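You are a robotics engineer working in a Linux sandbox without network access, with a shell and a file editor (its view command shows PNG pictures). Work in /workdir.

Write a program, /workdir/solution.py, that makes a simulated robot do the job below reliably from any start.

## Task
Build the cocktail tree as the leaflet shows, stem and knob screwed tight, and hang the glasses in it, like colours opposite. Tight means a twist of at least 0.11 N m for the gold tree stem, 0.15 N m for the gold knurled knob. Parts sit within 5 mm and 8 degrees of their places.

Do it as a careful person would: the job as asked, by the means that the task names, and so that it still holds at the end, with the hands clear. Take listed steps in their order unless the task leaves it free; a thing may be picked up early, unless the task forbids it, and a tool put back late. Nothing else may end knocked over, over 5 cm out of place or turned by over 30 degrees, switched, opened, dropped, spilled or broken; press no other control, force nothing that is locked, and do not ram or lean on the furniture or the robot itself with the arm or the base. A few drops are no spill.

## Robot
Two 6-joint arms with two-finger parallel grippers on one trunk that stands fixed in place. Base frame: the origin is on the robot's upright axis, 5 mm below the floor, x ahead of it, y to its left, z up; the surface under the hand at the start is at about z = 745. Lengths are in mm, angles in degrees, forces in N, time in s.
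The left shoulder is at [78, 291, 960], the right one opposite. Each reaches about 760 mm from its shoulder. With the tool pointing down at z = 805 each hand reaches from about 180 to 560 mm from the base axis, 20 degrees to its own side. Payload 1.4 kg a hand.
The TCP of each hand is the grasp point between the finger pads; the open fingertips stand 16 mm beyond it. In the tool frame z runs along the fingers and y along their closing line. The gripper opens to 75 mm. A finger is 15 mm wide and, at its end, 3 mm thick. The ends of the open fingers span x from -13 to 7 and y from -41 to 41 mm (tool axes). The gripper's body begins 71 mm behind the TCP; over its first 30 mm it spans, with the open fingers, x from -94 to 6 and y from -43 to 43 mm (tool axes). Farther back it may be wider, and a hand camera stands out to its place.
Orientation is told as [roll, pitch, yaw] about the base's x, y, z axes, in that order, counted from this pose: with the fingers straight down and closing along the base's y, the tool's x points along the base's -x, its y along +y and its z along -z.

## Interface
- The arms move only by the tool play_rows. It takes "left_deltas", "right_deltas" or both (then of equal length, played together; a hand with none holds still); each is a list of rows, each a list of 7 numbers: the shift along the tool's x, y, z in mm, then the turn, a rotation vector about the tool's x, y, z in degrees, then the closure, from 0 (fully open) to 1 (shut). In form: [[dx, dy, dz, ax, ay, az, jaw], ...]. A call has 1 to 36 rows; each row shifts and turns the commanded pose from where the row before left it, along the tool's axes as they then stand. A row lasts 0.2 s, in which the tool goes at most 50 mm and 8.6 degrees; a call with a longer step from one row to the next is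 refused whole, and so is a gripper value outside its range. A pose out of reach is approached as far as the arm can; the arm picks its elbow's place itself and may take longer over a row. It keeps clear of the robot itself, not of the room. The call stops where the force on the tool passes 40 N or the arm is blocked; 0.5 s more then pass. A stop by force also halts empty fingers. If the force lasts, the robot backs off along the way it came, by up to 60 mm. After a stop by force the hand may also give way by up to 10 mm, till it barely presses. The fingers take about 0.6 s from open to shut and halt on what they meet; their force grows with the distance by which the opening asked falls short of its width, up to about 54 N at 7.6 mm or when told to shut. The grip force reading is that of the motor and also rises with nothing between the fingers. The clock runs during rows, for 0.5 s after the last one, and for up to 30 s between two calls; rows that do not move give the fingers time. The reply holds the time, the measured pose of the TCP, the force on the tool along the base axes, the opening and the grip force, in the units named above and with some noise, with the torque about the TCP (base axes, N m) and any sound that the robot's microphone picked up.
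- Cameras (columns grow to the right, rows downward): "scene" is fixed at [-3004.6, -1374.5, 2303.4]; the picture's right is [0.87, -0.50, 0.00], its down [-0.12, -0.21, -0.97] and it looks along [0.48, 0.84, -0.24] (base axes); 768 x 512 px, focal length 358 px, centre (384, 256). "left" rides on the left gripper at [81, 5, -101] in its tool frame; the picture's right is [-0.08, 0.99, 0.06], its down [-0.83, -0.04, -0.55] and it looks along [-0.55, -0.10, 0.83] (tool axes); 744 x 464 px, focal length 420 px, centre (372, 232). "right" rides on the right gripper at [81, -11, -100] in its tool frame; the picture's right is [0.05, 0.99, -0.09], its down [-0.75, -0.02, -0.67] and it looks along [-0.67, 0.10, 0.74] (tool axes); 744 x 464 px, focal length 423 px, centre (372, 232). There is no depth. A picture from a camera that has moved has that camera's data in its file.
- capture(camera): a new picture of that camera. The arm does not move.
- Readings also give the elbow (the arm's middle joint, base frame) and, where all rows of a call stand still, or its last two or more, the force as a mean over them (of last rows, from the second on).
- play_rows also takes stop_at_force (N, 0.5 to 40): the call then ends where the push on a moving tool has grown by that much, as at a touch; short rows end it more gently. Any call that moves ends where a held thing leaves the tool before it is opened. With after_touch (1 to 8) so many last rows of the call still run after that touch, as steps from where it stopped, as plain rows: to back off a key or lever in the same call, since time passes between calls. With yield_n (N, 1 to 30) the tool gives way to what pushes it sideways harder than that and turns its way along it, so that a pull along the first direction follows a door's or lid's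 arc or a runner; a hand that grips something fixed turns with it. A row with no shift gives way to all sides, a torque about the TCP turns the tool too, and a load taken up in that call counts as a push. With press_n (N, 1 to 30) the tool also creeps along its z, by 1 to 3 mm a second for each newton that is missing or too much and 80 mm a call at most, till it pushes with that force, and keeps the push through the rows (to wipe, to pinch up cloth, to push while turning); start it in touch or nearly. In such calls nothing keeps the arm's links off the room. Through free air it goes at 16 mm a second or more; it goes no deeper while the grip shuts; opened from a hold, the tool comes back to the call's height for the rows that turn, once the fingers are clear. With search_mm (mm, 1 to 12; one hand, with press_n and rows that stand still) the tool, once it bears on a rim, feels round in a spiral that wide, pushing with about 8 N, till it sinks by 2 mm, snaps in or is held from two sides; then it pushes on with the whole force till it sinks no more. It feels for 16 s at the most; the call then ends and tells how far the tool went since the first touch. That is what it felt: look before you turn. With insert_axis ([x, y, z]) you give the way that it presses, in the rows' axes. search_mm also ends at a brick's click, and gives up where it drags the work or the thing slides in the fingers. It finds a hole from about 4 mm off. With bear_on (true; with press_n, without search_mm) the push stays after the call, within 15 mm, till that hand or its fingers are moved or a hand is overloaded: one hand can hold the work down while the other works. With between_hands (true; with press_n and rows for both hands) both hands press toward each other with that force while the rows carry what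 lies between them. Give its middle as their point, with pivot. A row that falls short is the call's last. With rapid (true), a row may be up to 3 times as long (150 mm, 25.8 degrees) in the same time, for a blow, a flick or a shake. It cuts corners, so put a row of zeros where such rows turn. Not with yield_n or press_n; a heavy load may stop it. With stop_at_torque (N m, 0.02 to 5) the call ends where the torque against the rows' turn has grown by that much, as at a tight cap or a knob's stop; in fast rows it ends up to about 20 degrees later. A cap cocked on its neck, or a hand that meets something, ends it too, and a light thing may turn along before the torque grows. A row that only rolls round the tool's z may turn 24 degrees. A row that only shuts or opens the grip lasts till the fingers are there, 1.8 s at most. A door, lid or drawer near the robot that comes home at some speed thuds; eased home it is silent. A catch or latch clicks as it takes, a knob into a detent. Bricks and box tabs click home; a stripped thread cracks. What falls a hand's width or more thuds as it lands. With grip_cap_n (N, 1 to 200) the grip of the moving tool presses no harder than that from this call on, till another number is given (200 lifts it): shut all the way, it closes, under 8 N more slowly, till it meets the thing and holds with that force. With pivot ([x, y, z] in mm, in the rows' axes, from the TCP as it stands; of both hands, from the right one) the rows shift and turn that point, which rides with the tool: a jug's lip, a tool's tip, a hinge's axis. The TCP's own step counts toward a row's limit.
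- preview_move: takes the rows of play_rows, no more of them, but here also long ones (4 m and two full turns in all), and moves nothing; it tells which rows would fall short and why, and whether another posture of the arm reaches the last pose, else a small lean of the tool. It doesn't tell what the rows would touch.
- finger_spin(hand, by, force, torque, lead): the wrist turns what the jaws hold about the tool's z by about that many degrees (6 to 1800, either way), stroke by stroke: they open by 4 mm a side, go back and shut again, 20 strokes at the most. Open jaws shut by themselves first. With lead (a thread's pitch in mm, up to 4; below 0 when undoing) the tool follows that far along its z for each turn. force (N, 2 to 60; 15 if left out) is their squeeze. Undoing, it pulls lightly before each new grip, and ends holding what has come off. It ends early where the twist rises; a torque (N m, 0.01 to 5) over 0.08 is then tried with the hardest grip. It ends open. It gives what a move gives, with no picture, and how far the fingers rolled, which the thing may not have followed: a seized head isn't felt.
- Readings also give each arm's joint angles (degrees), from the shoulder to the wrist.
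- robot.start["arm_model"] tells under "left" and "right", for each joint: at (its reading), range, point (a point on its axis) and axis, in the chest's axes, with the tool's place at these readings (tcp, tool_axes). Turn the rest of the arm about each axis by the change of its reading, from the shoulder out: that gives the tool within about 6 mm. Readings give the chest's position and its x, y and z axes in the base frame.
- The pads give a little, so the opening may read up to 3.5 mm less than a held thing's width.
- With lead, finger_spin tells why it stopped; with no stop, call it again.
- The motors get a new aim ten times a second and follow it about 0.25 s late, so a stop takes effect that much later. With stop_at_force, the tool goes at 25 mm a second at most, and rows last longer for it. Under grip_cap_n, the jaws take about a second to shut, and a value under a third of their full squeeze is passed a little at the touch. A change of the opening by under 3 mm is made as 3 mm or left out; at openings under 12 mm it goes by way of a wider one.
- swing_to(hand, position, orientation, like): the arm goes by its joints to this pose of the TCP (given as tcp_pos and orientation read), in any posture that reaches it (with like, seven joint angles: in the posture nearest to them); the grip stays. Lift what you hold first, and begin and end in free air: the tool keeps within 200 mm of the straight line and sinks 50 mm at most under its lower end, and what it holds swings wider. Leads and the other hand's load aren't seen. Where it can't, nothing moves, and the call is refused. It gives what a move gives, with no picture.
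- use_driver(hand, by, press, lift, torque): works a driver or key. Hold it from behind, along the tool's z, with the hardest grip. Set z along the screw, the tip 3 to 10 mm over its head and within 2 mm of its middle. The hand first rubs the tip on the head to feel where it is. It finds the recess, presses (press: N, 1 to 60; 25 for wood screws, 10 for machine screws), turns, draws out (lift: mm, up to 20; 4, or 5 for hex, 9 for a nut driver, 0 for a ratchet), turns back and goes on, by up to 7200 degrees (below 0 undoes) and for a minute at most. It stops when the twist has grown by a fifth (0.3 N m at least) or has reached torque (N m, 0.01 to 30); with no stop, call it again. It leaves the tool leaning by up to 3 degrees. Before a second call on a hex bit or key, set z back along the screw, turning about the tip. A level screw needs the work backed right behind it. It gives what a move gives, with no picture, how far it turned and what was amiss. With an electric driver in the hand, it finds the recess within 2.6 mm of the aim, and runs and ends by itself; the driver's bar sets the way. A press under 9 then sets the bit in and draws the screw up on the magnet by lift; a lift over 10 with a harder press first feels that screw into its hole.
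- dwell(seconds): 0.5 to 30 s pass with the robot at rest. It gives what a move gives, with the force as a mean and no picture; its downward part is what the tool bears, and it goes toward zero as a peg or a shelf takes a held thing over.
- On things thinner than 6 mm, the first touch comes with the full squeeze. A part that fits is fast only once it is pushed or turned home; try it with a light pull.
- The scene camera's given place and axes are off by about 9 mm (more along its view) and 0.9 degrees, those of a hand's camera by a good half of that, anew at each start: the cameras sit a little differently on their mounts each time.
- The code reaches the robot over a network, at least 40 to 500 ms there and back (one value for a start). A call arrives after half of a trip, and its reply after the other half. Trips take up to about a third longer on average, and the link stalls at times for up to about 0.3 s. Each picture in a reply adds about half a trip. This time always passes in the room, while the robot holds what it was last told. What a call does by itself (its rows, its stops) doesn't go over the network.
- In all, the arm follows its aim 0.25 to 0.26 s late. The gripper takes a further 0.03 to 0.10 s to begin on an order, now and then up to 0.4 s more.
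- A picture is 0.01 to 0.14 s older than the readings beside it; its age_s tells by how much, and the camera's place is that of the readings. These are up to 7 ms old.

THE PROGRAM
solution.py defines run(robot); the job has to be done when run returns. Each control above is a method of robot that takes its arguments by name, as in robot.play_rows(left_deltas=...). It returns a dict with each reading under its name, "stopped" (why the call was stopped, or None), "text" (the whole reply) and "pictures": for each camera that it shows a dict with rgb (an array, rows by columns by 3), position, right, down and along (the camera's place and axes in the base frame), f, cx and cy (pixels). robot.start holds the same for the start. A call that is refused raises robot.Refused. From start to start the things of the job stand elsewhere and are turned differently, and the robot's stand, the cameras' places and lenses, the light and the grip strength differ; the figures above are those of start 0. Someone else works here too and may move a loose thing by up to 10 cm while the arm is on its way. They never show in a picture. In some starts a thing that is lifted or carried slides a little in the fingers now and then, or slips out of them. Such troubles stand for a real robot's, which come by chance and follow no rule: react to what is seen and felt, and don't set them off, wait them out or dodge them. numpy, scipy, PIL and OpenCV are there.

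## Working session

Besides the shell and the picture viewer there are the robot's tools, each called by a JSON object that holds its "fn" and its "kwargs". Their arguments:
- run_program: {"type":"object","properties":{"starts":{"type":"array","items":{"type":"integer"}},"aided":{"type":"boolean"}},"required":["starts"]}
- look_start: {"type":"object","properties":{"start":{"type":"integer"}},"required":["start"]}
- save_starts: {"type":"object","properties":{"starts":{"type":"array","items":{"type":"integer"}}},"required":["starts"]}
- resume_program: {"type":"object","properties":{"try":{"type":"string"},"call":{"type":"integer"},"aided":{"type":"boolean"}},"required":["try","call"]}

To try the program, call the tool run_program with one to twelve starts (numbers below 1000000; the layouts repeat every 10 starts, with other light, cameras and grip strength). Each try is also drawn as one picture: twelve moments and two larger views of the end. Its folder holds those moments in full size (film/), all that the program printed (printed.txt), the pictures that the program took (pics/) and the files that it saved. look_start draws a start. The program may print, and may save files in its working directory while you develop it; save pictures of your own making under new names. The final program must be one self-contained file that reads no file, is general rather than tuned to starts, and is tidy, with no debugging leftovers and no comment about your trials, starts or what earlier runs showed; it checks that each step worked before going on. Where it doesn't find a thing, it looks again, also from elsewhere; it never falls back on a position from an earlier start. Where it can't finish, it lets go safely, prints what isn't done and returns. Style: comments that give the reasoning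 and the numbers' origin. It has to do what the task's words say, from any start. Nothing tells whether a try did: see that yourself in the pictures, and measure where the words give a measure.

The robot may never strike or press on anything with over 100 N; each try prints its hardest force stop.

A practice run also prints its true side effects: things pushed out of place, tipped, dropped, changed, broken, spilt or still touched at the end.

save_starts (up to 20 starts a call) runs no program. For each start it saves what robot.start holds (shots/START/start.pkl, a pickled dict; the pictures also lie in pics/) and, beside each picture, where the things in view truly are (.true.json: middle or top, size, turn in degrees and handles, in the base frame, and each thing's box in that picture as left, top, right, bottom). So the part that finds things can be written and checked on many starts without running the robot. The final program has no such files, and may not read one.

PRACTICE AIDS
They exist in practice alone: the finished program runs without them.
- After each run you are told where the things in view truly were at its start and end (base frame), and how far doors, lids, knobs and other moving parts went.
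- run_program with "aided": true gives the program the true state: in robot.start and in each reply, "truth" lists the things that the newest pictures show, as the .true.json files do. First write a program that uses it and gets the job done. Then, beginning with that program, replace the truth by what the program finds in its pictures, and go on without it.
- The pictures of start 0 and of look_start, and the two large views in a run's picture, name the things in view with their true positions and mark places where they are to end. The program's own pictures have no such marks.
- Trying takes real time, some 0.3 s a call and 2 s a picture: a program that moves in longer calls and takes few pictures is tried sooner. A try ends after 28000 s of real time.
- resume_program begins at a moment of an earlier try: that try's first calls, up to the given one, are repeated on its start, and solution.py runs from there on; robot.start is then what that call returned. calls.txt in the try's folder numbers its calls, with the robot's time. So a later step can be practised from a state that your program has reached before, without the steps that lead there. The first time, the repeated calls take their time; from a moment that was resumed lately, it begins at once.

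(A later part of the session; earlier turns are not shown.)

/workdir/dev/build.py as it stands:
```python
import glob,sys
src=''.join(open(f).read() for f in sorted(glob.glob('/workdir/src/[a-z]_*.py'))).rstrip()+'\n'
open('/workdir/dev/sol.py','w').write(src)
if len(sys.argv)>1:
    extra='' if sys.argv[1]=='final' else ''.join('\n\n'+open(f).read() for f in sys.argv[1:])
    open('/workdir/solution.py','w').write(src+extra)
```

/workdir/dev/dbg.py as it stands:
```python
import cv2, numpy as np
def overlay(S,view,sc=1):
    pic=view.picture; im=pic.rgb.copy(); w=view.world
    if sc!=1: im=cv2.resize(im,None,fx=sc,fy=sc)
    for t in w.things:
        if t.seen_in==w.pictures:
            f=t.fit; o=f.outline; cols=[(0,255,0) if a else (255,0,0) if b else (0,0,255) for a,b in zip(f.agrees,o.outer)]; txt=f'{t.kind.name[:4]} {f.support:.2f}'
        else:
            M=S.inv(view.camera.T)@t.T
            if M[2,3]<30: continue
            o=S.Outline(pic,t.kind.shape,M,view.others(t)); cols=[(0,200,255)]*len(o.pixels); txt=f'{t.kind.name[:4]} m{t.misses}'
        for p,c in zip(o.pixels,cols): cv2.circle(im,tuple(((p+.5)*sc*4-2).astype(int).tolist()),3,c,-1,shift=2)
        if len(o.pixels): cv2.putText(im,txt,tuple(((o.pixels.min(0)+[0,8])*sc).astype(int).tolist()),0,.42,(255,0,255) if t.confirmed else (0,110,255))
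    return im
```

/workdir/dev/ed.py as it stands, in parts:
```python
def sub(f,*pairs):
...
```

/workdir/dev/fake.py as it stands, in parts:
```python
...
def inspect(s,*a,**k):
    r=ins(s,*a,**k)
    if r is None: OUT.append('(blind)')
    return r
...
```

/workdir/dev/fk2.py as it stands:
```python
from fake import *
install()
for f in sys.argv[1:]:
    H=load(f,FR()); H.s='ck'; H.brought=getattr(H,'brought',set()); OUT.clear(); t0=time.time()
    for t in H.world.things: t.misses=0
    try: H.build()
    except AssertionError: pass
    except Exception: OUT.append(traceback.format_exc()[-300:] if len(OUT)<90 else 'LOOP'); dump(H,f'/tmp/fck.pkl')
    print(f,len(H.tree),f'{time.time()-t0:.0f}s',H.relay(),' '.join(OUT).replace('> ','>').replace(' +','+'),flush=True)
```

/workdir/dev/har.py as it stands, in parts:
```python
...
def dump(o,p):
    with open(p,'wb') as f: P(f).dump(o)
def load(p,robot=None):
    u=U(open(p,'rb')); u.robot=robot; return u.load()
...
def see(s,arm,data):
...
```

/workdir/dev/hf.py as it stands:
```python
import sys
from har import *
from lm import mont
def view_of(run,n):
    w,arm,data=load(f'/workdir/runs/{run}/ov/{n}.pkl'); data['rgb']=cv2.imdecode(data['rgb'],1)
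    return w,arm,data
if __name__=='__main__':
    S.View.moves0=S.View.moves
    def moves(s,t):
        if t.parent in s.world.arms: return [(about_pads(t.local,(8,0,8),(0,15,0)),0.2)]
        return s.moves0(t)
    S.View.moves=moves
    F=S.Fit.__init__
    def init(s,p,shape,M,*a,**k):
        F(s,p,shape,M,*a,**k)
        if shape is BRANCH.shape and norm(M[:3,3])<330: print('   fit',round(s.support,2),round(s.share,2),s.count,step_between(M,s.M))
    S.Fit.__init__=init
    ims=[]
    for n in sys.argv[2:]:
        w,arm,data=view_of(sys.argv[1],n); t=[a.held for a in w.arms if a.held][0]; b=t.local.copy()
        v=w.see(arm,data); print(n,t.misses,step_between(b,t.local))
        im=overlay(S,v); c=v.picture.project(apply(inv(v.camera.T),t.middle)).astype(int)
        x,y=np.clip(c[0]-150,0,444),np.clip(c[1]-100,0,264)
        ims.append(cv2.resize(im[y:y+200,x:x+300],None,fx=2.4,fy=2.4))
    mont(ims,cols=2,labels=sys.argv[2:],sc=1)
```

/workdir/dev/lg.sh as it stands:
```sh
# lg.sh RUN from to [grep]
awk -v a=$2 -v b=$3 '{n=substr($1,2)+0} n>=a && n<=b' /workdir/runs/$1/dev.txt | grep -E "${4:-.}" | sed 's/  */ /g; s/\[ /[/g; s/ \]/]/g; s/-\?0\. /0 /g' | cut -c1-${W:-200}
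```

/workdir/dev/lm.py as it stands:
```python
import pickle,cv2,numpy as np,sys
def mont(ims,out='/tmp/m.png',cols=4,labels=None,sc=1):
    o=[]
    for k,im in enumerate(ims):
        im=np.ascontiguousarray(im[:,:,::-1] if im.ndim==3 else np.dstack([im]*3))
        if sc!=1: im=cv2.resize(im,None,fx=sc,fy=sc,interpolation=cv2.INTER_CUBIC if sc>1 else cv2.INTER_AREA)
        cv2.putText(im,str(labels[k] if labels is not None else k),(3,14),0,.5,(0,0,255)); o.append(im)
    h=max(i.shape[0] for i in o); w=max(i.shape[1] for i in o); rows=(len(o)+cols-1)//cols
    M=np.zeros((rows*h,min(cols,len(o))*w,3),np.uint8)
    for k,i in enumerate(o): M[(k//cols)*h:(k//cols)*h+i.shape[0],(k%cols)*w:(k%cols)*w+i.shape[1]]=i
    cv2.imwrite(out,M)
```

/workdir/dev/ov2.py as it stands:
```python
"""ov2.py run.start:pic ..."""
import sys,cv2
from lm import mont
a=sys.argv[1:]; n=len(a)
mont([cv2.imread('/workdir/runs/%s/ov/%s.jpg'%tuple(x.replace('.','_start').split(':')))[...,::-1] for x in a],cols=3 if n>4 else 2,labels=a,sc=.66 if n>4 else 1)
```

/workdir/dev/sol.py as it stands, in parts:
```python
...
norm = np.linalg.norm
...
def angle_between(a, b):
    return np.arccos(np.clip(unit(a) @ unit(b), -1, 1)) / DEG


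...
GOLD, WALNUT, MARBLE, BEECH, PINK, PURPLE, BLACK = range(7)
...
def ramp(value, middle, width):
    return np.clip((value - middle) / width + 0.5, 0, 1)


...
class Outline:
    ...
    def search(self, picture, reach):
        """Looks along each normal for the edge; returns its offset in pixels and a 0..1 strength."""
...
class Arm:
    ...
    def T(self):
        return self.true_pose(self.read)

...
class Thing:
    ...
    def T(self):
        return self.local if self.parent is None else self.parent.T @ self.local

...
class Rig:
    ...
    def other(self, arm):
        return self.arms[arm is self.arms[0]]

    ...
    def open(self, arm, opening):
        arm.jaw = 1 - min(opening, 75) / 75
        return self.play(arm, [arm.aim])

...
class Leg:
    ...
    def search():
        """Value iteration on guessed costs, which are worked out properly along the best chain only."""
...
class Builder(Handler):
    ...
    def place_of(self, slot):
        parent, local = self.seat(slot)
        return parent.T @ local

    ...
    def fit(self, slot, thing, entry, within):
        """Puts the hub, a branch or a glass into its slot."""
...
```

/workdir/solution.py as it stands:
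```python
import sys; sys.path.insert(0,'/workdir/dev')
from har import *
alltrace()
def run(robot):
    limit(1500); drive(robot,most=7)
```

View /tmp/m.png

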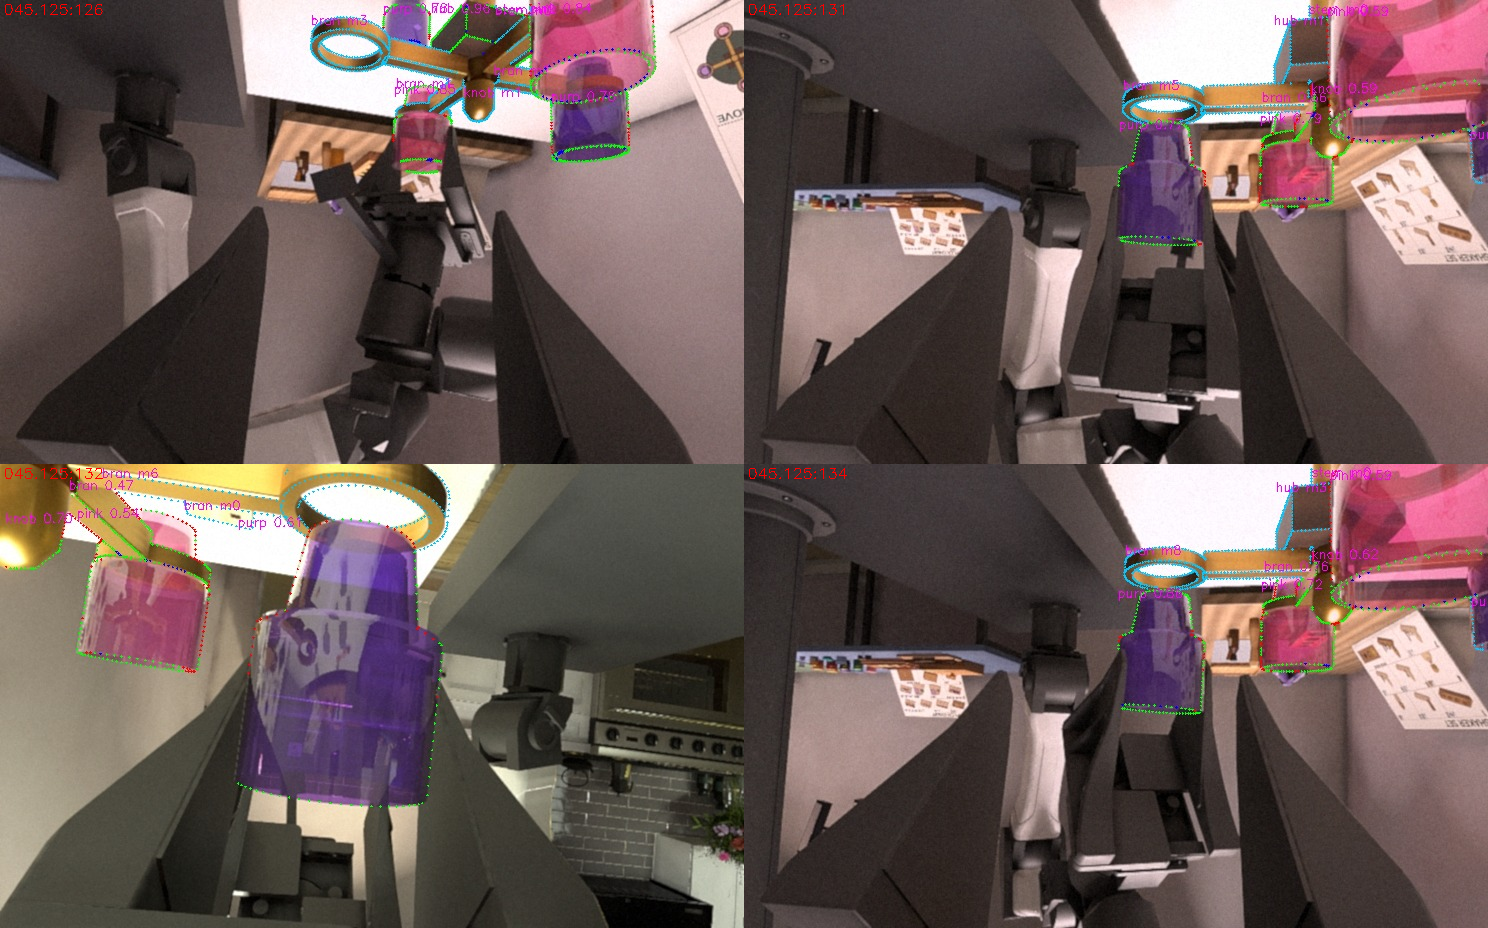

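```bash
cd /workdir/dev; cat ed.py; cp sol.py sol_old.py; cat > gl.py <<'E'
import sys,glob,random
from har import *
from hf import view_of
random.seed(1)
fs=[f for r in ('039','040','041','045') for f in glob.glob(f'/workdir/runs/{r}_*/ov/*.pkl') if '107' not in f.split('/')[3]]
random.shuffle(fs); out=[]
for f in ['/workdir/runs/045_start125/ov/131.pkl','/workdir/runs/045_start125/ov/132.pkl','/workdir/runs/045_start117/ov/167.pkl']+fs[:900]:
    run,n=f.split('/')[3],f.split('/')[-1][:-4]
    w,arm,data=view_of(run,n)
    d=cv2.GaussianBlur(data['rgb'].astype(np.float32),(0,0),0.9).min(2)
    s=d[::6,::6]; old=max(212,np.percentile(s,92)+22); lev=cv2.erode(s,np.ones((8,8),np.uint8)).max()
    new=max(old,lev+14)
    out.append((run,n,old,new,(d>old).sum(),(d>new).sum()))
for o in out[:3]: print(o)
ch=[o for o in out if o[4]-o[5]>300]
print(len(out),len(ch)); pickle.dump(ch,open('/tmp/ch.pkl','wb'))
E
time python3 gl.py
```

```text
def sub(f,*pairs):
    p=f'/workdir/src/{f}' if not f.startswith('/') else f
    import glob
    p=glob.glob(p+'*')[0]; s=open(p).read()
    for a,b in zip(pairs[::2],pairs[1::2]):
        if isinstance(a,tuple):
            i=s.index(a[0]); j=s.index(a[1],i) if a[1] else len(s); s=s[:i]+b+s[j:]
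        else:
            assert s.count(a)==1,(s.count(a),a); s=s.replace(a,b)
    open(p,'w').write(s)
('045_start125', '131', np.float32(213.10414), np.float32(265.19547), np.int64(21110), np.int64(0))
('045_start125', '132', 212, np.float32(221.05249), np.int64(14565), np.int64(13883))
('045_start117', '167', np.float32(247.96207), np.float32(264.10513), np.int64(12489), np.int64(0))
903 128
real	0m26.439s
user	0m24.342s
sys	0m0.634s
```

```bash
cd /workdir/dev; cat > e1.py <<'E'
from ed import sub
sub('d_', '''        glare = ramp(dimmest, max(212.0, float(np.percentile(dimmest[::6, ::6], 92)) + 22), 10)
''','''        table = max(np.percentile(dimmest[::6, ::6], 92), cv2.erode(dimmest[::6, ::6], np.ones((PATCH, PATCH))).max() - 8)
        glare = ramp(dimmest, max(212.0, float(table) + 22), 10)
''','def ramp(','PATCH = 8\ndef ramp(')
E
python3 e1.py; python3 build.py; cat > gl2.py <<'E'
import sys,glob,random
from har import *
from hf import view_of
random.seed(1)
fs=[f for r in ('039','040','041','045') for f in glob.glob(f'/workdir/runs/{r}_*/ov/*.pkl') if '107' not in f.split('/')[3]]
random.shuffle(fs); res={}; part=int(sys.argv[1])
for f in fs[:900][part::2]:
    run,n=f.split('/')[3],f.split('/')[-1][:-4]
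    w,arm,data=view_of(run,n)
    d=cv2.GaussianBlur(data['rgb'].astype(np.float32),(0,0),0.9).min(2)
    s=d[::6,::6]; old=max(212,np.percentile(s,92)+22); lev=cv2.erode(s,np.ones((3,3),np.uint8)).max()
    if (d>old).sum()-(d>max(old,lev+14)).sum()<300: continue
    r=[]
    for S.PATCH in (60,8,5,3):
        w,arm,data=view_of(run,n); w.see(arm,data)
        g=[t for t in w.things if t.kind.colour==GOLD]
        r.append((sum(t.seen_in==w.pictures for t in g),sum(t.fit.support for t in g if t.seen_in==w.pictures),sum(t.misses for t in g)))
    res[run,n]=r
pickle.dump(res,open(f'/tmp/gl{part}.pkl','wb'))
E
(python3 gl2.py 0 & python3 gl2.py 1; wait); python3 -c "
import pickle,numpy as np
r={**pickle.load(open('/tmp/gl0.pkl','rb')),**pickle.load(open('/tmp/gl1.pkl','rb'))}
a=np.array(list(r.values())); print(len(a)); print(a.sum(0))
for k,v in r.items():
    v=np.array(v)
    if (v[1:,1]-v[0,1]).min()<-0.15: print(k,v[:,1].round(2))
"
```

```text
189
[[594.         510.54436934  90.        ]
 [618.         555.55669552  49.        ]
 [617.         557.78548671  45.        ]
 [614.         553.93905175  50.        ]]
('040_start104', '119') [1.75 1.75 1.75 1.56]
('040_start104', '11') [1.7  1.7  1.7  1.51]
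('039_start101', '157') [1.46 1.46 0.82 0.82]
('039_start116', '14') [2.82 2.82 2.82 1.85]
('045_start125', '18') [0.8  0.58 0.58 0.58]
('041_start109', '76') [0.72 0.72 0.72 0.56]
('041_start113', '10') [1.56 1.56 1.56 0.71]
('039_start48', '10') [1.65 1.65 1.65 1.37]
('041_start113', '14') [1.  0.8 0.8 0.8]
('039_start101', '159') [1.41 1.41 0.78 0.78]
('039_start101', '155') [1.54 1.54 1.25 0.72]
('039_start111', '95') [0.67 0.67 0.   0.  ]
('039_start48', '11') [1.66 1.66 0.93 0.93]
('039_start101', '30') [1.66 1.66 1.48 1.48]
('039_start111', '43') [1.81 1.81 1.63 1.63]
```

```bash
cd /workdir/dev; cat > e1.py <<'E'
from ed import sub
sub('d_', ('        # A flat gold face that','        self.maps[GOLD] = np.max'),'''        # A flat gold face that mirrors a lamp is whiter than the table, which is what any wide white patch shows.
        dimmest = cv2.min(red, cv2.min(green, blue))
        table = max(np.percentile(dimmest[::6, ::6], 92), cv2.erode(dimmest[::6, ::6], np.ones((8, 8))).max() - 8)
        glare = ramp(dimmest, max(212.0, float(table) + 22), 10)
''','PATCH = 8\ndef ramp(','def ramp(')
E
python3 e1.py; python3 build.py; W=200 bash lg.sh 045_start125 185 205 '>>|##|PIC|STOP'; echo;  W=200 bash lg.sh 045_start126 500 575 '>>|##|PIC|STOP'
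```

```text
[188 298] PIC 27 r 0.7s 4 
[188 298] >> verify 
[188 298] >> look_anew stem[360.1 -48.1 841.2]
[194 308] PIC 28 r 0.6s 6 
[194 308] >> fetch hub[603.5 -393.4 746.6] 
[194 308] >> pick right hub[603.5 -393.4 746.6] 
[196 313] PIC 29 r 0.3s 2 hub[96.5 -24. 0.2 0.2 0.4 0.8] s1.00/1.00
[196 313] ## TROUBLE the hub cannot be taken as planned ['fit:2442', 'fetch:2016', 'pick:1927', 'approach:1906']
[197 316] >> fetch hub[700.1 -417.4 746.8] 
[197 316] >> make_way hub[700.1 -417.4 746.8]
[197 316] >> look_anew hub[700.1 -417.4 746.8]
[199 319] PIC 30 r 0.1s 1 
[199 319] >> push right hub[699.9 -417. 746.7]
[201 349] PIC 31 r 0.1s 2 

[500 858] ## steer 2.1 True
[503 866] ## press ('branch', 0) [1.7 0.3 23.3 -0.1 -0.9] -> [1.6 0.3 22.4 -0.9 0.1] False
[505 867] PIC 80 l 0.4s 6 knob m1; HELD bran[0.1 0 -0.2 0 0.1 -0.1] s0.79/0.26
[506 867] PIC 81 r 0.7s 7 
[508 871] ## steer 1.2 True
[511 879] ## press ('branch', 0) [-0.9 0.6 23.4 0.4 -0.9] -> [-0.8 1.1 22.3 -0.5 -0.4] False
[513 880] PIC 82 l 0.3s 7 HELD bran[-0.1 0.1 -0.3 0 0.4 -0.] s0.77/0.25
[514 880] PIC 83 r 0.7s 7 
[515 883] ## steer 0.9 True
[516 883] PIC 84 l 0.3s 7 HELD bran[0.2 0 -0.3 0 0.2 -0.1] s0.78/0.25
[517 883] PIC 85 r 0.7s 7 
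[517 883] ## steer 0.0 True
[520 892] ## press ('branch', 0) [0.6 -1.6 22.9 0.5 -0.4] -> [0.7 -0.9 22.3 -0.4 0.4] False
[522 894] PIC 86 l 0.4s 6 knob m1; HELD bran[0.1 0 -0.2 0 0.1 -0.1] s0.85/0.27
[523 894] PIC 87 r 0.7s 7 
[526 898] ## steer 2.4 True
[527 898] PIC 88 l 0.3s 7 HELD bran[0.2 0 -0.2 0 0.1 -0.] s0.81/0.28
[528 898] PIC 89 r 0.7s 7 
[529 901] ## steer 0.4 True
[532 909] ## press ('branch', 0) [1. 1.7 23.1 0.7 0.3] -> [0.8 1.9 21.9 -0.2 1.3] False
[534 910] PIC 90 l 0.4s 7 HELD bran[0 0 -0.2 0 0.2 -0.] s0.81/0.28
[535 910] PIC 91 r 0.7s 7 
[537 914] ## steer 2.3 True
[538 914] PIC 92 l 0.5s 5 hub m1; bran m1; HELD bran[0 0 0 0 0.1 -0.] s0.86/0.28
[539 914] PIC 93 r 0.7s 7 
[547 924] ## steer 1.8 True
[550 931] ## press ('branch', 0) [-2.3 -1.3 23.6 -0.1 -0.] -> [-2.3 -0.9 22.4 -1.3 0.4] False
[551 932] >> lay_down left
[551 932] >> put_down left stop[330.9 -4.4 763.2][0 0 1.] 
[556 946] PIC 94 l 0.3s 7 HELD bran[-0.4 0 0.2 -0.2 0.1 0.1] s0.84/0.39
[563 954] PIC 95 l 0.4s 8 bran[2. -1.1 1.1 -9.9 11. 0.] s0.88/0.73
[563 954] ## TROUBLE the branch does not go onto its seat ['fit:2443', 'insert:2378']
[564 958] >> fetch branch[370.4 27.5 749.1] 
[564 958] >> pick left branch[370.4 27.5 749.1] 
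[566 959] PIC 96 l 0.2s 6 
[572 966] PIC 97 l 0.3s 3 HELD bran[0.7 0.3 -4.5 0.3 2.5 0.4] s0.83/0.36
[575 978] PIC 98 r 0.7s 7 
```

```bash
cd /workdir/dev; W=200 bash lg.sh 045_start126 470 500 '>>|##|PIC|STOP';  W=200 bash lg.sh 045_start126 575 590 '>>|##|PIC|STOP'; python3 ov2.py 045.126:82 045.126:83 045.126:99 045.126:100
```

```text
[470 813] PIC 72 l 0.3s 7 HELD bran[1.4 -0.1 1.2 0 -1.1 -0.3] s0.89/0.33
[471 813] PIC 73 r 0.7s 7 
[472 817] ## steer 1.6 True
[475 825] ## press ('branch', 0) [-0.3 0.5 24.9 -0.2 -0.3] -> [0.7 1.9 21.7 -1.4 0.1] False
[477 826] PIC 74 l 0.3s 7 HELD bran[-0.2 0.1 0 0 0.2 -0.1] s0.72/0.24
[478 826] PIC 75 r 0.3s 7 
[479 828] ## steer 0.6 True
[482 836] ## press ('branch', 0) [0.2 0.1 23.1 -0.2 -0.7] -> [0.4 0.2 22. -1.2 -0.1] False
[484 837] PIC 76 l 0.3s 7 HELD bran[1. -0.1 -0.3 -0.1 -0.1 -0.2] s0.84/0.27
[485 837] PIC 77 r 0.7s 7 
[490 844] ## steer 1.0 True
[493 852] ## press ('branch', 0) [-0.2 -0.5 22.8 -0.3 -0.9] -> [-0.7 -0.7 21.9 -1.3 -0.] False
[495 853] PIC 78 l 0.4s 7 HELD bran[-0.1 0.1 -0.3 0 0.3 -0.] s0.77/0.24
[496 853] PIC 79 r 0.7s 7 
[500 858] ## steer 2.1 True
[575 978] PIC 98 r 0.7s 7 
[576 978] PIC 99 l 0.3s 7 HELD bran[0.1 0 -0.5 -0.2 0.2 -0.3] s0.74/0.28
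[577 978] PIC 100 r 0.7s 7 
[583 987] ## steer 3.1 True
[587 994] ## press ('branch', 0) [-0.1 0.2 22.4 0.4 -0.2] -> [0 0.8 1. -0.4 0.5] True
[588 994] PIC 101 l 0.4s 6 knob m1; HELD bran[0.6 0.2 0.4 0.1 0.4 0.1] s0.81/0.15
[589 994] PIC 102 r 0.7s 6 
```

View /tmp/m.png

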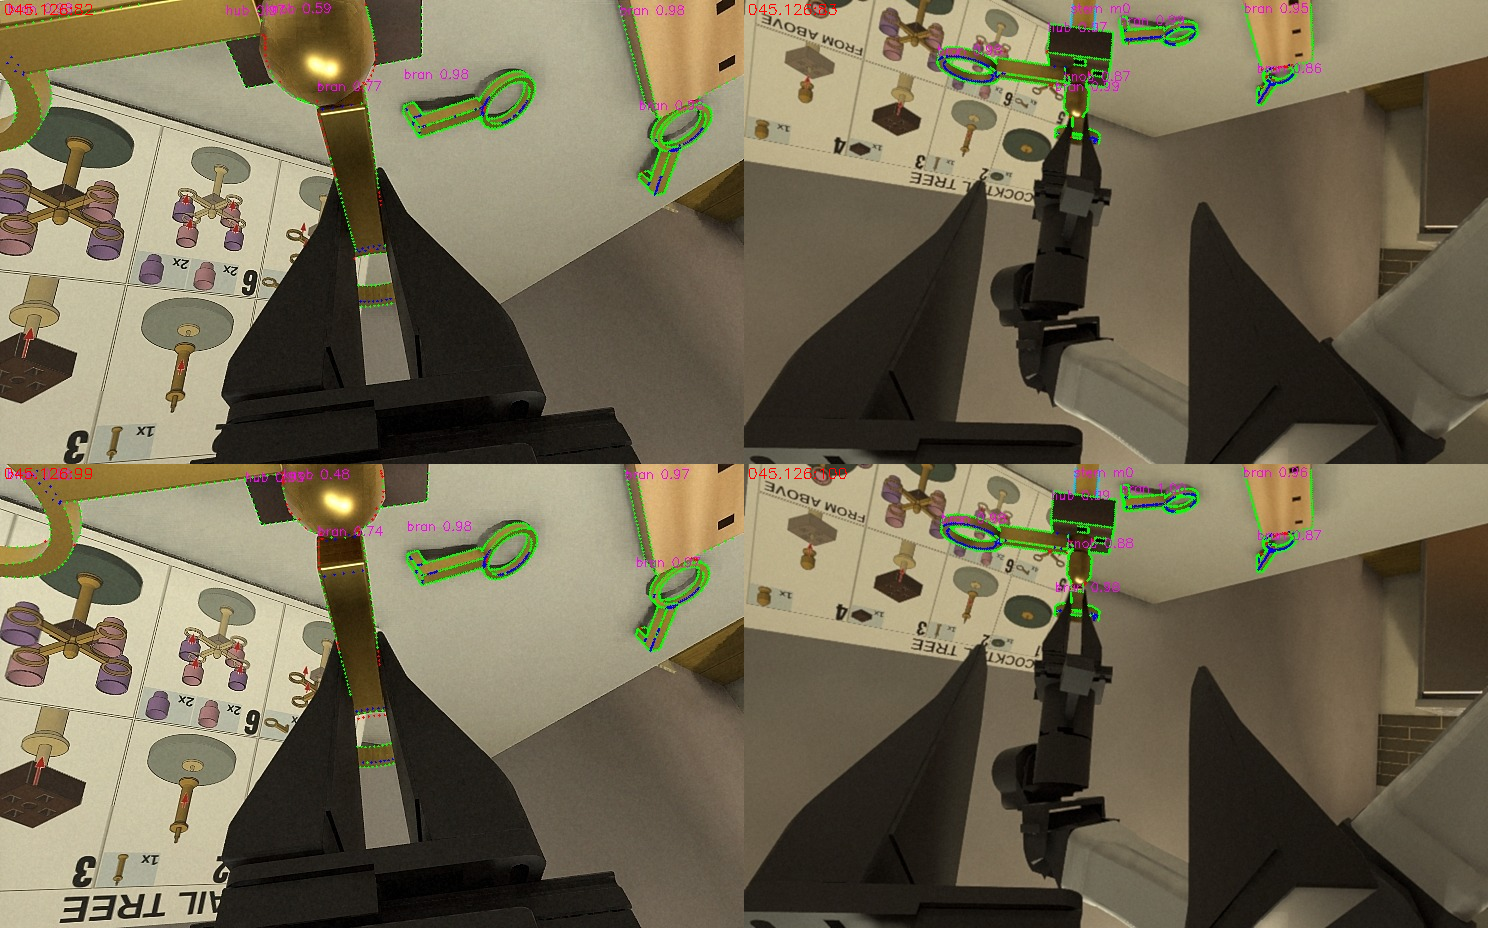

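```bash
cd /workdir/dev; cat > wa.py <<'E'
import glob,re
from har import *
from hf import view_of
rows=[]
for d in sorted(glob.glob('/workdir/runs/0[34][0-9]_*')):
    run=d.split('/')[-1]
    if run<'036' or not os.path.exists(d+'/dev.txt'): continue
    pics=[]; seq={}
    for l in open(d+'/dev.txt'):
        m=re.search(r'PIC (\d+)',l)
        if m: pics.append(int(m[1]))
        if '>> fetch' in l: key=l
        m=re.search(r"## press \('(\w+)', (\d)\).*(True|False)",l)
        if m: seq.setdefault((key,m[1]),[]).append((pics[-1],m[3]=='True'))
    for (k,name),v in seq.items():
        try: w,arm,data=view_of(run,v[0][0])
        except Exception as e: continue
        h=[a for a in w.arms if a.held]
        if not h or h[0] is arm: rows.append((name,run,-1,len(v))); continue
        h=h[0]; p=h.held.T[:3,3]; a=(arm.camera.T[:3,3]-p); b=(h.camera.T[:3,3]-p)
        ang=angle_between(a*[1,1,0],h.held.T[:3,0]*[1,1,0]) if name=='branch' else angle_between(a*[1,1,0],b*[1,1,0])
        rows.append((name,run,ang,len(v),norm(a),angle_between(a,b)))
for name in ('stem','hub','knob','branch','glass'):
    r=[x for x in rows if x[0]==name]; print(name,len(r),'no watcher',[x[3] for x in r if x[2]<0])
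    for lo,hi in ((0,30),(30,60),(60,120),(120,150),(150,165),(165,181)):
        print('  ',lo,hi,[x[3] for x in r if lo<=x[2]<hi])
E
python3 wa.py
```

```text
stem 23 no watcher []
   0 30 [2, 1, 1, 1, 2, 1, 1, 1, 1, 1, 1]
   30 60 [1, 2]
   60 120 [1, 2]
   120 150 [1]
   150 165 [2, 1]
   165 181 [1, 1, 2, 1, 1]
hub 23 no watcher []
   0 30 [1]
   30 60 [1, 1, 1, 1, 1, 1]
   60 120 [1, 1, 1, 1, 1, 1, 1]
   120 150 [1, 1, 1, 1, 1, 1, 1]
   150 165 []
   165 181 [1, 1]
knob 23 no watcher []
   0 30 [1, 1, 1, 1, 1, 1, 1, 1, 1, 1, 1, 1, 1]
   30 60 [1, 1]
   60 120 []
   120 150 []
   150 165 [1]
   165 181 [1, 1, 1, 1, 1, 1, 1]
branch 94 no watcher []
   0 30 [1]
   30 60 [1, 1, 4, 1, 1, 1, 1, 2, 1, 1, 1, 1, 1, 1, 1, 1, 1, 1, 2, 1, 1, 1, 1, 1, 1, 2, 1, 2, 1, 1, 1, 1, 1, 1]
   60 120 [1, 1, 1, 1, 1, 1, 1, 1, 1, 1, 1, 2, 2, 1, 1, 1, 2, 2, 1, 1, 1, 1, 1, 1, 1, 1, 1, 1, 1, 1, 1, 1, 1, 1, 1, 1, 1, 1, 1, 1, 1, 1]
   120 150 [1, 2, 1, 1, 1, 1, 1, 1, 1, 1, 1, 1, 1]
   150 165 [1, 3]
   165 181 [8, 1]
glass 92 no watcher [1, 1, 1, 1]
   0 30 [1, 1, 1, 1, 1, 1, 1, 1, 1, 1, 1, 1, 1, 1]
   30 60 [1, 1, 1, 1, 1, 1, 1, 1, 1, 1]
   60 120 [1, 1, 1, 1, 1, 1, 1, 1, 1, 1, 1, 1, 1, 1, 1, 1, 1, 1, 1, 1, 1, 1, 1, 1, 1, 1, 1, 1, 1, 1, 1, 1, 1, 1, 1, 1, 1, 1]
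   120 150 [1, 1, 1, 1, 1, 1, 1, 1, 1, 1, 1]
   150 165 [1, 1, 1, 1, 1, 1]
   165 181 [1, 1, 1, 1, 1, 1, 1, 1, 1]
```

```bash
cd /workdir/dev; sed -n 258,312p ../src/j_build.py; cat top.py; cat fk.sh; wc -l fk.py fk2.py; ls ../shots/12; python3 - <<'E'
import json,glob,numpy as np
for s in (2,12,22,32,42,52,102,112,122,132,142,152,162,172):
    T={}
    for f in glob.glob(f'/workdir/shots/{s}/pics/*.true.json'):
        j=json.load(open(f)); j=j['things'] if isinstance(j,dict) and 'things' in j else j
        for t in j:
            c=t.get('middle') or t.get('centre') or t.get('top'); T[t['name'],tuple(np.round(c))]=c
    o=[]
    for (n,_),c in T.items():
        if any(k in n for k in ('tree','hub','cordial','knurled')):
            d=min(np.hypot(c[0]-78,c[1]-y) for y in (291,-291)); o.append((round(d),n.split()[-1],int(c[0]),int(c[1])))
    print(s,len(o),sorted(o)[::-1][:4])
E
```

```text
        return norm([*off[:2, 3], off[2, 3] - np.clip(off[2, 3], 0, height - 3.5)]) < 3.5 and turn < 6

    def steer(self, arm, T, within):
        """Brings the load to T; tells whether it moved freely. Small turns are left alone, since each one upsets
        the position again."""
        lag = arm.lag
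        for _ in range(9):
            load = arm.held.T
            step = step_between(load, self.aligned(arm, arm.T, T) @ arm.held.local)
            while norm(step[3:]) < 12 and np.isinf(reach_cost(arm.joints_for(nudged(load, step) @ inv(load) @ arm.T))):
                step[3:] += np.cross(unit((T[:3, 3] - arm.base) * [1, 1, 0]), Z)  # lean outward to reach it
            step[3:] *= norm(step[3:]) > 1.2
            if norm(step[:2]) < within and abs(step[2]) < 1.5 and not step[3:].any():
                break
            step[:3] *= 0.8 if norm(step[:3]) < 3 else 1
            self.move(arm, nudged(load, step) @ inv(arm.held.local), 6)
            if norm(arm.lag - lag) > HELD_UP:
                return False
        return True

    def insert(self, arm, slot, tool, entry, seated, within):
        """Lowers the load onto its seat. It meets its pin or hole `entry` above that, and can sink to `seated`."""
        thing, (parent, _) = arm.held, self.seat(slot)
        self.go(arm, self.hover(arm, tool, up=entry + 16))  # a load may have slid down by 10 mm on the way
        marks = apply(thing.T, thing.kind.skin[thing.kind.skin[:, 2] < 30])
        marks = np.vstack([marks, apply(self.place_of(slot), circle(len(marks)) * 20)])
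        expected, clear = self.place_of(slot), arm.aim
        watcher = self.inspect(marks, (200, 240, 290, 350, 430), (20, 27, 35, 45), [thing, parent])

        def line_up(aside):
            for _ in range(3):
                self.check_hold(arm, watcher)
                lost = parent.misses > (0 if self.foot.misses else 1)
                if lost or norm((self.place_of(slot) - expected)[:3, 3]) > 20:
                    raise Trouble("the tree is not where it was")
                T = shifted(self.place_of(slot), aside + Z * (entry + 3.5))
                far = norm((T - thing.T)[:2, 3]) > 2 + 2 * within
                if thing.misses > 1 or not self.steer(arm, T, 2 * within if far else within):
                    return False
                if not far:
                    break
            return True

        for attempt in range(8):
            # If the aim was true and it still does not go in, the pictures are a little off: try all round.
            if line_up(rot(137 * attempt * Z) @ X * 0.4 * attempt * (attempt > 1)):
                above = arm.aim
                if self.press_home(arm, slot, entry, seated):
                    self.check_hold(arm, watcher)  # before it is let go
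                    if thing.misses < 2 and norm(apply(inv(self.place_of(slot)), thing.T[:3, 3]) - Z * seated) < 4:
                        return watcher
                self.glide(arm, above)
            else:
                self.glide(arm, clear)
            if thing.misses > 3:  # neither camera finds it as it is believed to sit in the fingers
from har import *
def top(H,sc=.5):
    w=H.world; im=np.full((int(950*sc),int(1600*sc),3),60,np.uint8)
    px=lambda p:np.c_[(800-np.atleast_2d(p)[:,1])*sc,(950-np.atleast_2d(p)[:,0])*sc].astype(np.int32)
    g=box(MAP_X,MAP_Y,[0]); cv2.fillConvexPoly(im,cv2.convexHull(px(g[w.table_margin(g)>0])),(235,235,235))
    col={GOLD:(200,160,0),WALNUT:(90,50,20),MARBLE:(60,100,70),BEECH:(220,180,140),PINK:(255,120,170),PURPLE:(130,60,200)}
    for t in sorted(w.things,key=lambda t:t.middle[2]):
        for c,k in zip(t.kind.shape.corners,t.kind.shape.colours): cv2.fillConvexPoly(im,cv2.convexHull(px(apply(t.T,c))),col[k])
    for a in H.arms:
        for sh,T in a.bodies():
            for c in sh.corners: cv2.polylines(im,[cv2.convexHull(px(apply(T,c)))],True,(0,0,0))
        cv2.circle(im,tuple(px(a.base)[0].tolist()),int(690*sc),(255,0,0))
    if H.site is not None: cv2.circle(im,tuple(px(H.site)[0].tolist()),int(130*sc),(0,0,255))
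    return im
def why(o,q):
    p=Posture(o.arm,(q+o.arm.joint_errors(q))[None]); return f'q{q} all{o.of_postures(q[None])} links{o.of_links(p)} hand{o.of_hand(p.tool,hand_spheres(45))}'
if __name__=='__main__':
    from lm import mont
    mont([top(load(f)) for f in sys.argv[1:]],cols=2,labels=[f[-12:] for f in sys.argv[1:]])
cd /workdir/dev; export OPENBLAS_NUM_THREADS=1; python3 build.py; echo ${@:-0 30 40 1 21 2 12 3 33 4 24 34 5 15 6 16 26 7 37 8 9 49} | xargs -n 1 -P 2 timeout 500 python3 fake.py 2>&1 | sed 's| draw_nearer,plan_hook||g' | cut -c1-${C:-270}
  9 fk2.py
  9 total
pics
start.pkl
2 12 [(513, 'branch', 575, 164), (474, 'foot', 470, -25), (466, 'hub', 544, -291), (466, 'glass', 524, -426)]
12 12 [(775, 'branch', 842, -163), (736, 'branch', 797, -448), (600, 'glass', 344, -829), (590, 'hub', 453, -747)]
22 11 [(513, 'branch', 575, 164), (474, 'foot', 470, -25), (466, 'hub', 544, -291), (453, 'glass', 522, -203)]
32 12 [(513, 'branch', 575, 164), (474, 'foot', 470, -25), (466, 'hub', 544, -291), (466, 'glass', 524, -426)]
42 12 [(931, 'branch', 1003, 183), (900, 'branch', 958, -103), (684, 'foot', 750, -161), (596, 'branch', 599, -1)]
52 12 [(513, 'branch', 575, 164), (474, 'foot', 470, -25), (466, 'hub', 544, -291), (466, 'glass', 524, -426)]
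102 12 [(931, 'branch', 1003, 183), (900, 'branch', 958, -103), (684, 'foot', 750, -161), (596, 'branch', 599, -1)]
112 12 [(513, 'branch', 575, 164), (474, 'foot', 470, -25), (466, 'hub', 544, -291), (466, 'glass', 524, -426)]
122 12 [(513, 'branch', 575, 164), (474, 'foot', 470, -25), (466, 'hub', 544, -291), (466, 'glass', 524, -426)]
132 12 [(513, 'branch', 575, 164), (474, 'foot', 470, -25), (466, 'hub', 544, -291), (466, 'glass', 524, -426)]
142 12 [(513, 'branch', 575, 164), (474, 'foot', 470, -25), (466, 'hub', 544, -291), (466, 'glass', 524, -426)]
152 12 [(914, 'glass', 950, -17), (816, 'hub', 869, 92), (739, 'glass', 758, 1), (729, 'glass', 791, 139)]
162 12 [(775, 'branch', 842, -163), (736, 'branch', 797, -448), (600, 'glass', 344, -829), (590, 'hub', 453, -747)]
172 11 [(794, 'branch', 756, 705), (651, 'glass', 705, 115), (647, 'hub', 724, 250), (627, 'glass', 703, 337)]wc: fk.py: No such file or directory
```

```bash
cd /workdir/dev; cat > e1.py <<'E'
from ed import sub
sub('j_', '''        expected, clear = self.place_of(slot), arm.aim
        watcher = self.inspect(marks, (200, 240, 290, 350, 430), (20, 27, 35, 45), [thing, parent])
''','''        expected, clear, eyes = self.place_of(slot), arm.aim, []
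''','''        for attempt in range(8):
''','''        for attempt in range(8):
            if attempt in (0, 2, 5):  # what one line of sight leaves in doubt, another one shows
                watcher = self.inspect(marks, (200, 240, 290, 350, 430), (20, 27, 35, 45), [thing, parent], eyes)
                eyes.append(self.other(arm).camera.T[:3, 3])
''')
E
python3 e1.py; python3 build.py; cat fake.py; cat ../src/c_parts.py
```

```text
"""kinematic stand-in: tests planning and flow only"""
from har import *
import layouts,har
from top import why
class FR(Wrap):
    Refused=KeyError
    def __init__(s): pass
def make(s):
    s0,w=load('lay.pkl')[s%10]
    for t in list(w.things):
        if not t.confirmed and sum(u.kind is t.kind for u in w.things)>t.kind.count: w.forget(t)
    f0,f=layouts.foot(s0),layouts.foot(s)
    foot=[t for t in w.things if t.kind is FOOT][0]
    M=pose(rot((f['yaw']-f0['yaw'])*Z),[*f['centre'][:2],0])@pose(p=-foot.local[:3,3]*[1,1,0])
    for t in w.things: t.local=M@t.local; t.seen_from=[X*0,X*100]; t.misses=0
    tm=World.table_margin
    grid=box(MAP_X,MAP_Y,[0]); m=tm(w,apply(inv(M),grid)).reshape(w.white.shape)
    w.white,w.not_white=(m>0)*1.,(m<=0)*1.
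    H=Builder.__new__(Builder); Rig.__init__=lambda s,r:None; H.arms=w.arms; H.world=w; H.__init__(None); H.robot=FR(); H.s=s
    for a in H.arms: a.read=a.aim=Posture(a,PARKED).tool
    return H
Arm.adrift=Thing.seated=False
OUT=[]
def play(s,arm,aims,**k):
    N[0]+=1
    if np.isnan(arm.joints(aims[-1])).any(): OUT.append('NAN'); return {'stopped':None}
    arm.read=arm.aim=aims[-1]
    if arm.jaw<1: arm.opening=75*(1-arm.jaw)
    arm.twist=0
    return {'stopped':None}
def shut(s,arm,f): arm.jaw=1.; arm.opening=s.wd
def look(s,arm):
    w=s.world; w.pictures+=1
    for t in w.things: t.seen_in=w.pictures; t.seen_from.append(arm.camera.T[:3,3])
ap=Handler.approach
def approach(s,arm,t,on):
    way=ap(s,arm,t,on); sk=min(norm(step_between(t.T@x,arm.T)[3:]) for x in GRASPS[t.kind].tools[way])>9; s.wd=GRASPS[t.kind].width[way]; OUT.append(arm.name[0].upper()+t.kind.name[:2]+'~'*int(sk)); return way
def press(s,arm,slot,*a):
    arm.read=arm.aim=shifted(arm.read,-Z*(s.height_over(arm.held,slot)-a[1])); tilt=angle_between(arm.held.T[:3,2]*np.sign(arm.held.T[2,2]),Z); OUT.append('+'+(f'{tilt:.0f}' if tilt>2.5 else '')); return True
ins=Handler.inspect
def inspect(s,*a,**k):
    r=ins(s,*a,**k)
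    if r is None: OUT.append('(blind)')
    return r
def tag(name,t):
    f=getattr(Builder,name)
    def g(s,*a,**k): OUT.append(t(s,*a) if callable(t) else t); return f(s,*a,**k)
    setattr(Builder,name,g)
def install():
    Rig.play,Rig.shut,Rig.look,Handler.approach,Builder.press_home,Handler.inspect=play,shut,look,approach,press,inspect
    Builder.run_down=lambda *a:1
    def anchor(s,a): a.adrift=False
    Rig.anchor=anchor
    World.see=lambda *a:None; FR.start={'pictures':{'left':0,'right':0}}
    tag('set_aside','>'); tag('push',lambda s,a,t:f'{a.name[0]}{"RAKE" if a.held else "PUSH"}-{t.kind.name[:2]}{s.world.remoteness(t):.0f}'); tag('lay_down','LAY'); tag('draw_foot',lambda s:f'DRAG{norm((s.site-s.foot.middle)[:2]):.0f}')
    def setback(s,t):
        OUT.append(f'[{t} '+','.join(f.name for f in traceback.extract_tb(t.__traceback__)[2:] if 'sol' in f.filename and f.name not in('next_step','travel','route'))+']')
        if s.attempted is not None: s.world.unlucky.append(s.attempted)
        dump(s,f'/tmp/f{s.s}.pkl'); assert sum(x[0]=='[' for x in OUT)<2
    rt=Obstacles.route
    def route(o,a,b):
        try: return rt(o,a,b)
        except Trouble:
            if not any(x[0]=='q' for x in OUT): OUT.append(why(o,a)+' -> '+why(o,b))
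            raise
    Obstacles.route=route
    Builder.setback=setback
    ns=Builder.next_step
    def step(s,*a):
        if len(OUT)>90: raise RuntimeError('loop')
        return ns(s,*a)
    Builder.next_step=step
if __name__=='__main__':
    install()
    for s in map(int,sys.argv[1:]):
        OUT.clear(); H=make(s); t0=time.time()
        try: H.build()
        except AssertionError: pass
        except Exception: OUT.append(traceback.format_exc()[-300:] if len(OUT)<90 else 'LOOP'); dump(H,f'/tmp/f{s}.pkl')
        print(s,len(H.tree),f'{time.time()-t0:.0f}s',H.site[:2],' '.join(OUT).replace('> ','>').replace(' +','+'),flush=True)
        if 'Error' in OUT[-1]: sys.exit(255)
# ======================================================================================================
# The parts. Their measures come from outlines fitted to close pictures taken from several sides.
# Each part's origin is the middle of the face that it sits on in the finished tree, with z up.
# ======================================================================================================

BOSS_TOP, FOOT_STUD_TOP = 28.0, 41.0
COLLAR_TOP, STEM_LENGTH = 121.0, 156.0
HUB_HEIGHT, SOCKET_RADIUS = 26.0, 17.5
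PEG_LENGTH, RING_MIDDLE = 20.0, np.array([82.5, 0.0, 14.0])
BOSS = [(21.8, 24), (21.8, BOSS_TOP)]  # (radius, z) of the gold disc on the foot
GLASS_SINKS = 27.0  # the glass's shoulder meets the ring this far above its base


class Kind:
    """A sort of thing: its shape, how many there are, and the (rotation, height) in which it rests on a plane."""

    def __init__(self, name, shape, count, rests, period=360):
        self.name, self.shape, self.count, self.rests, self.period = name, shape, count, rests, period
        self.colour = shape.colours[0]
        self.cell = 2.0 if shape.radius < 35 else 2.5 if shape.radius < 85 else 6.0
        low, high = shape.points.min(0), shape.points.max(0)
        grid = box(*[np.arange(a + self.cell / 2, b, self.cell) for a, b in zip(low, high)])
        depth = -shape.distance(grid)
        self.bulk = grid[(depth > 0) & (depth < 1.6 * self.cell)]  # enough points to draw its silhouette
        both = np.vstack([shape.points, self.bulk[:0 if self.cell > 3 else None]])
        self.skin = both[np.unique(both // 11, axis=0, return_index=True)[1]]  # and to keep it clear of others


def make_kinds():
    upright, lying = (np.eye(3), 0.0), rot(90 * Y)
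    foot = Shape(2.5, True).add_turned([(90, 0), (90, 22.5), (88.6, 24)], MARBLE)
    foot.add_turned(BOSS, GOLD)
    foot.add_piece(np.vstack([circle(8) * 4 + Z * z for z in (BOSS_TOP, FOOT_STUD_TOP)]), GOLD)
    stem = Shape(2.0, True).add_turned([(20, 0), (20, 3.6), (11.1, 15.8), (11.1, 109), (18, 117), (18, COLLAR_TOP),
                                        (5, COLLAR_TOP), (5, 144.2), (2.8, 144.2), (2.8, STEM_LENGTH)], GOLD)
    knob = Shape(1.2, True).add_turned([(10.7, 0), (10.7, 3.7), (7.8, 8.1), (7.8, 14), (11.1, 18.1), (11.1, 36.1),
                                        (6.5, 43), (1.7, 45)], GOLD)
    hub = Shape(2.0).add_solid(box((-28, 28), (-28, 28), (0, HUB_HEIGHT)), WALNUT)
    for z, up in ((HUB_HEIGHT, 1), (0, -1)):
        hub.add_hole(circle(16)[::up] * 5.7 + Z * z, Z * up, WALNUT)
        for out in circle(4):
            hub.add_hole(circle(4, 0.5)[::up] * 5.4 * 2 ** 0.5 + out * SOCKET_RADIUS + Z * z, Z * up, WALNUT)
    branch = Shape(2.0).add_turned([(26.6, 6), (26.6, 14)], GOLD, bore=21.4, at=RING_MIDDLE * X)
    branch.add_solid(box((-5, 58), (-5.5, 5.5), (0, 14)), GOLD)
    branch.add_solid(box((-5, 5), (-4.7, 4.7), (0.5 - PEG_LENGTH, 1)), GOLD)
    rest = Shape(5.0).add_solid(box((-125, 125), (-37, 37), (0, 24)), BEECH)
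    # A branch rests on peg and ring (tilted by 14), level in the rest, on either side, on its back, or leaning.
    branch_rests = [(rot(14 * Y), 20.6), (np.eye(3), 23.0), (rot(180 * X), 14.0)]
    for side in (-1, 1):
        branch_rests += [(rot(-14.5 * Y) @ rot(90 * side * X), 6.6), (rot(-10 * Y) @ rot(40 * side * X), 17.0)]
    kinds = [Kind("foot", foot, 1, [upright]), Kind("branch rest", rest, 1, [upright], 180),
             Kind("hub", hub, 1, [upright, (lying, 28.0)], 90),
             Kind("stem", stem, 1, [upright, (rot(91 * Y), 20.0)]), Kind("branch", branch, 4, branch_rests),
             Kind("knob", knob, 1, [upright, (lying, 11.1)])]
    for name, colour in (("pink glass", PINK), ("purple glass", PURPLE)):
        glass = Shape(2.5, True).add_turned([(16.3, 0), (20.3, 25.5), (28, 30), (28, 74)], colour)
        glass.add_hole(circle(48) * 25.8 + Z * 74, Z, colour)
        kinds.append(Kind(name, glass, 2, [upright, (lying, 28.0)]))
    return kinds


KINDS = FOOT, REST, HUB, STEM, BRANCH, KNOB, PINK_GLASS, PURPLE_GLASS = make_kinds()
PARTS, GLASSES = KINDS[2:], KINDS[-2:]

# A finger is a blade: (z, x of its back edge, thickness of its front edge) in the tool frame, from pictures.
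FINGER = [(16, -6, 2.2), (0, -19.9, 5.1), (-12.3, -28.5, 7.2), (-28, -43, 13.7), (-40, -61, 18.7), (-56, -100, 24)]
FINGER_FRONT = 6.2


@functools.lru_cache(maxsize=64)
def hand_shape(opening):
    hand = Shape(1.5)
    for side in (-1, 1):
        cuts = [np.array([[FINGER_FRONT, 0, z], [FINGER_FRONT, thick, z], [back, min(thick, 3), z], [back, 0, z]])
                for z, back, thick in FINGER]
        cuts = [(cut + Y * (opening / 2 + 0.4)) * [1, side, 1] for cut in cuts]
        for a, b in zip(cuts, cuts[1:]):
            hand.add_piece(np.vstack([a, b]), BLACK)
            if b[0, 2] >= -40:
                hand.add_line(a[1], b[1], X, side * unit(np.cross(b[1] - a[1], a[2] - a[1])), BLACK)
            if b[0, 2] >= -28:
                hand.add_line(a[3], b[3], -side * Y, unit(np.cross(Y, b[3] - a[3])), BLACK)
        hand.add_line(cuts[0][0], cuts[0][3], -side * Y, Z, BLACK)
    half = max(43.0, opening / 2 + 24)
    return hand.add_piece(box((-100, 7), (-half, half), (-88, -55)), BLACK)
```

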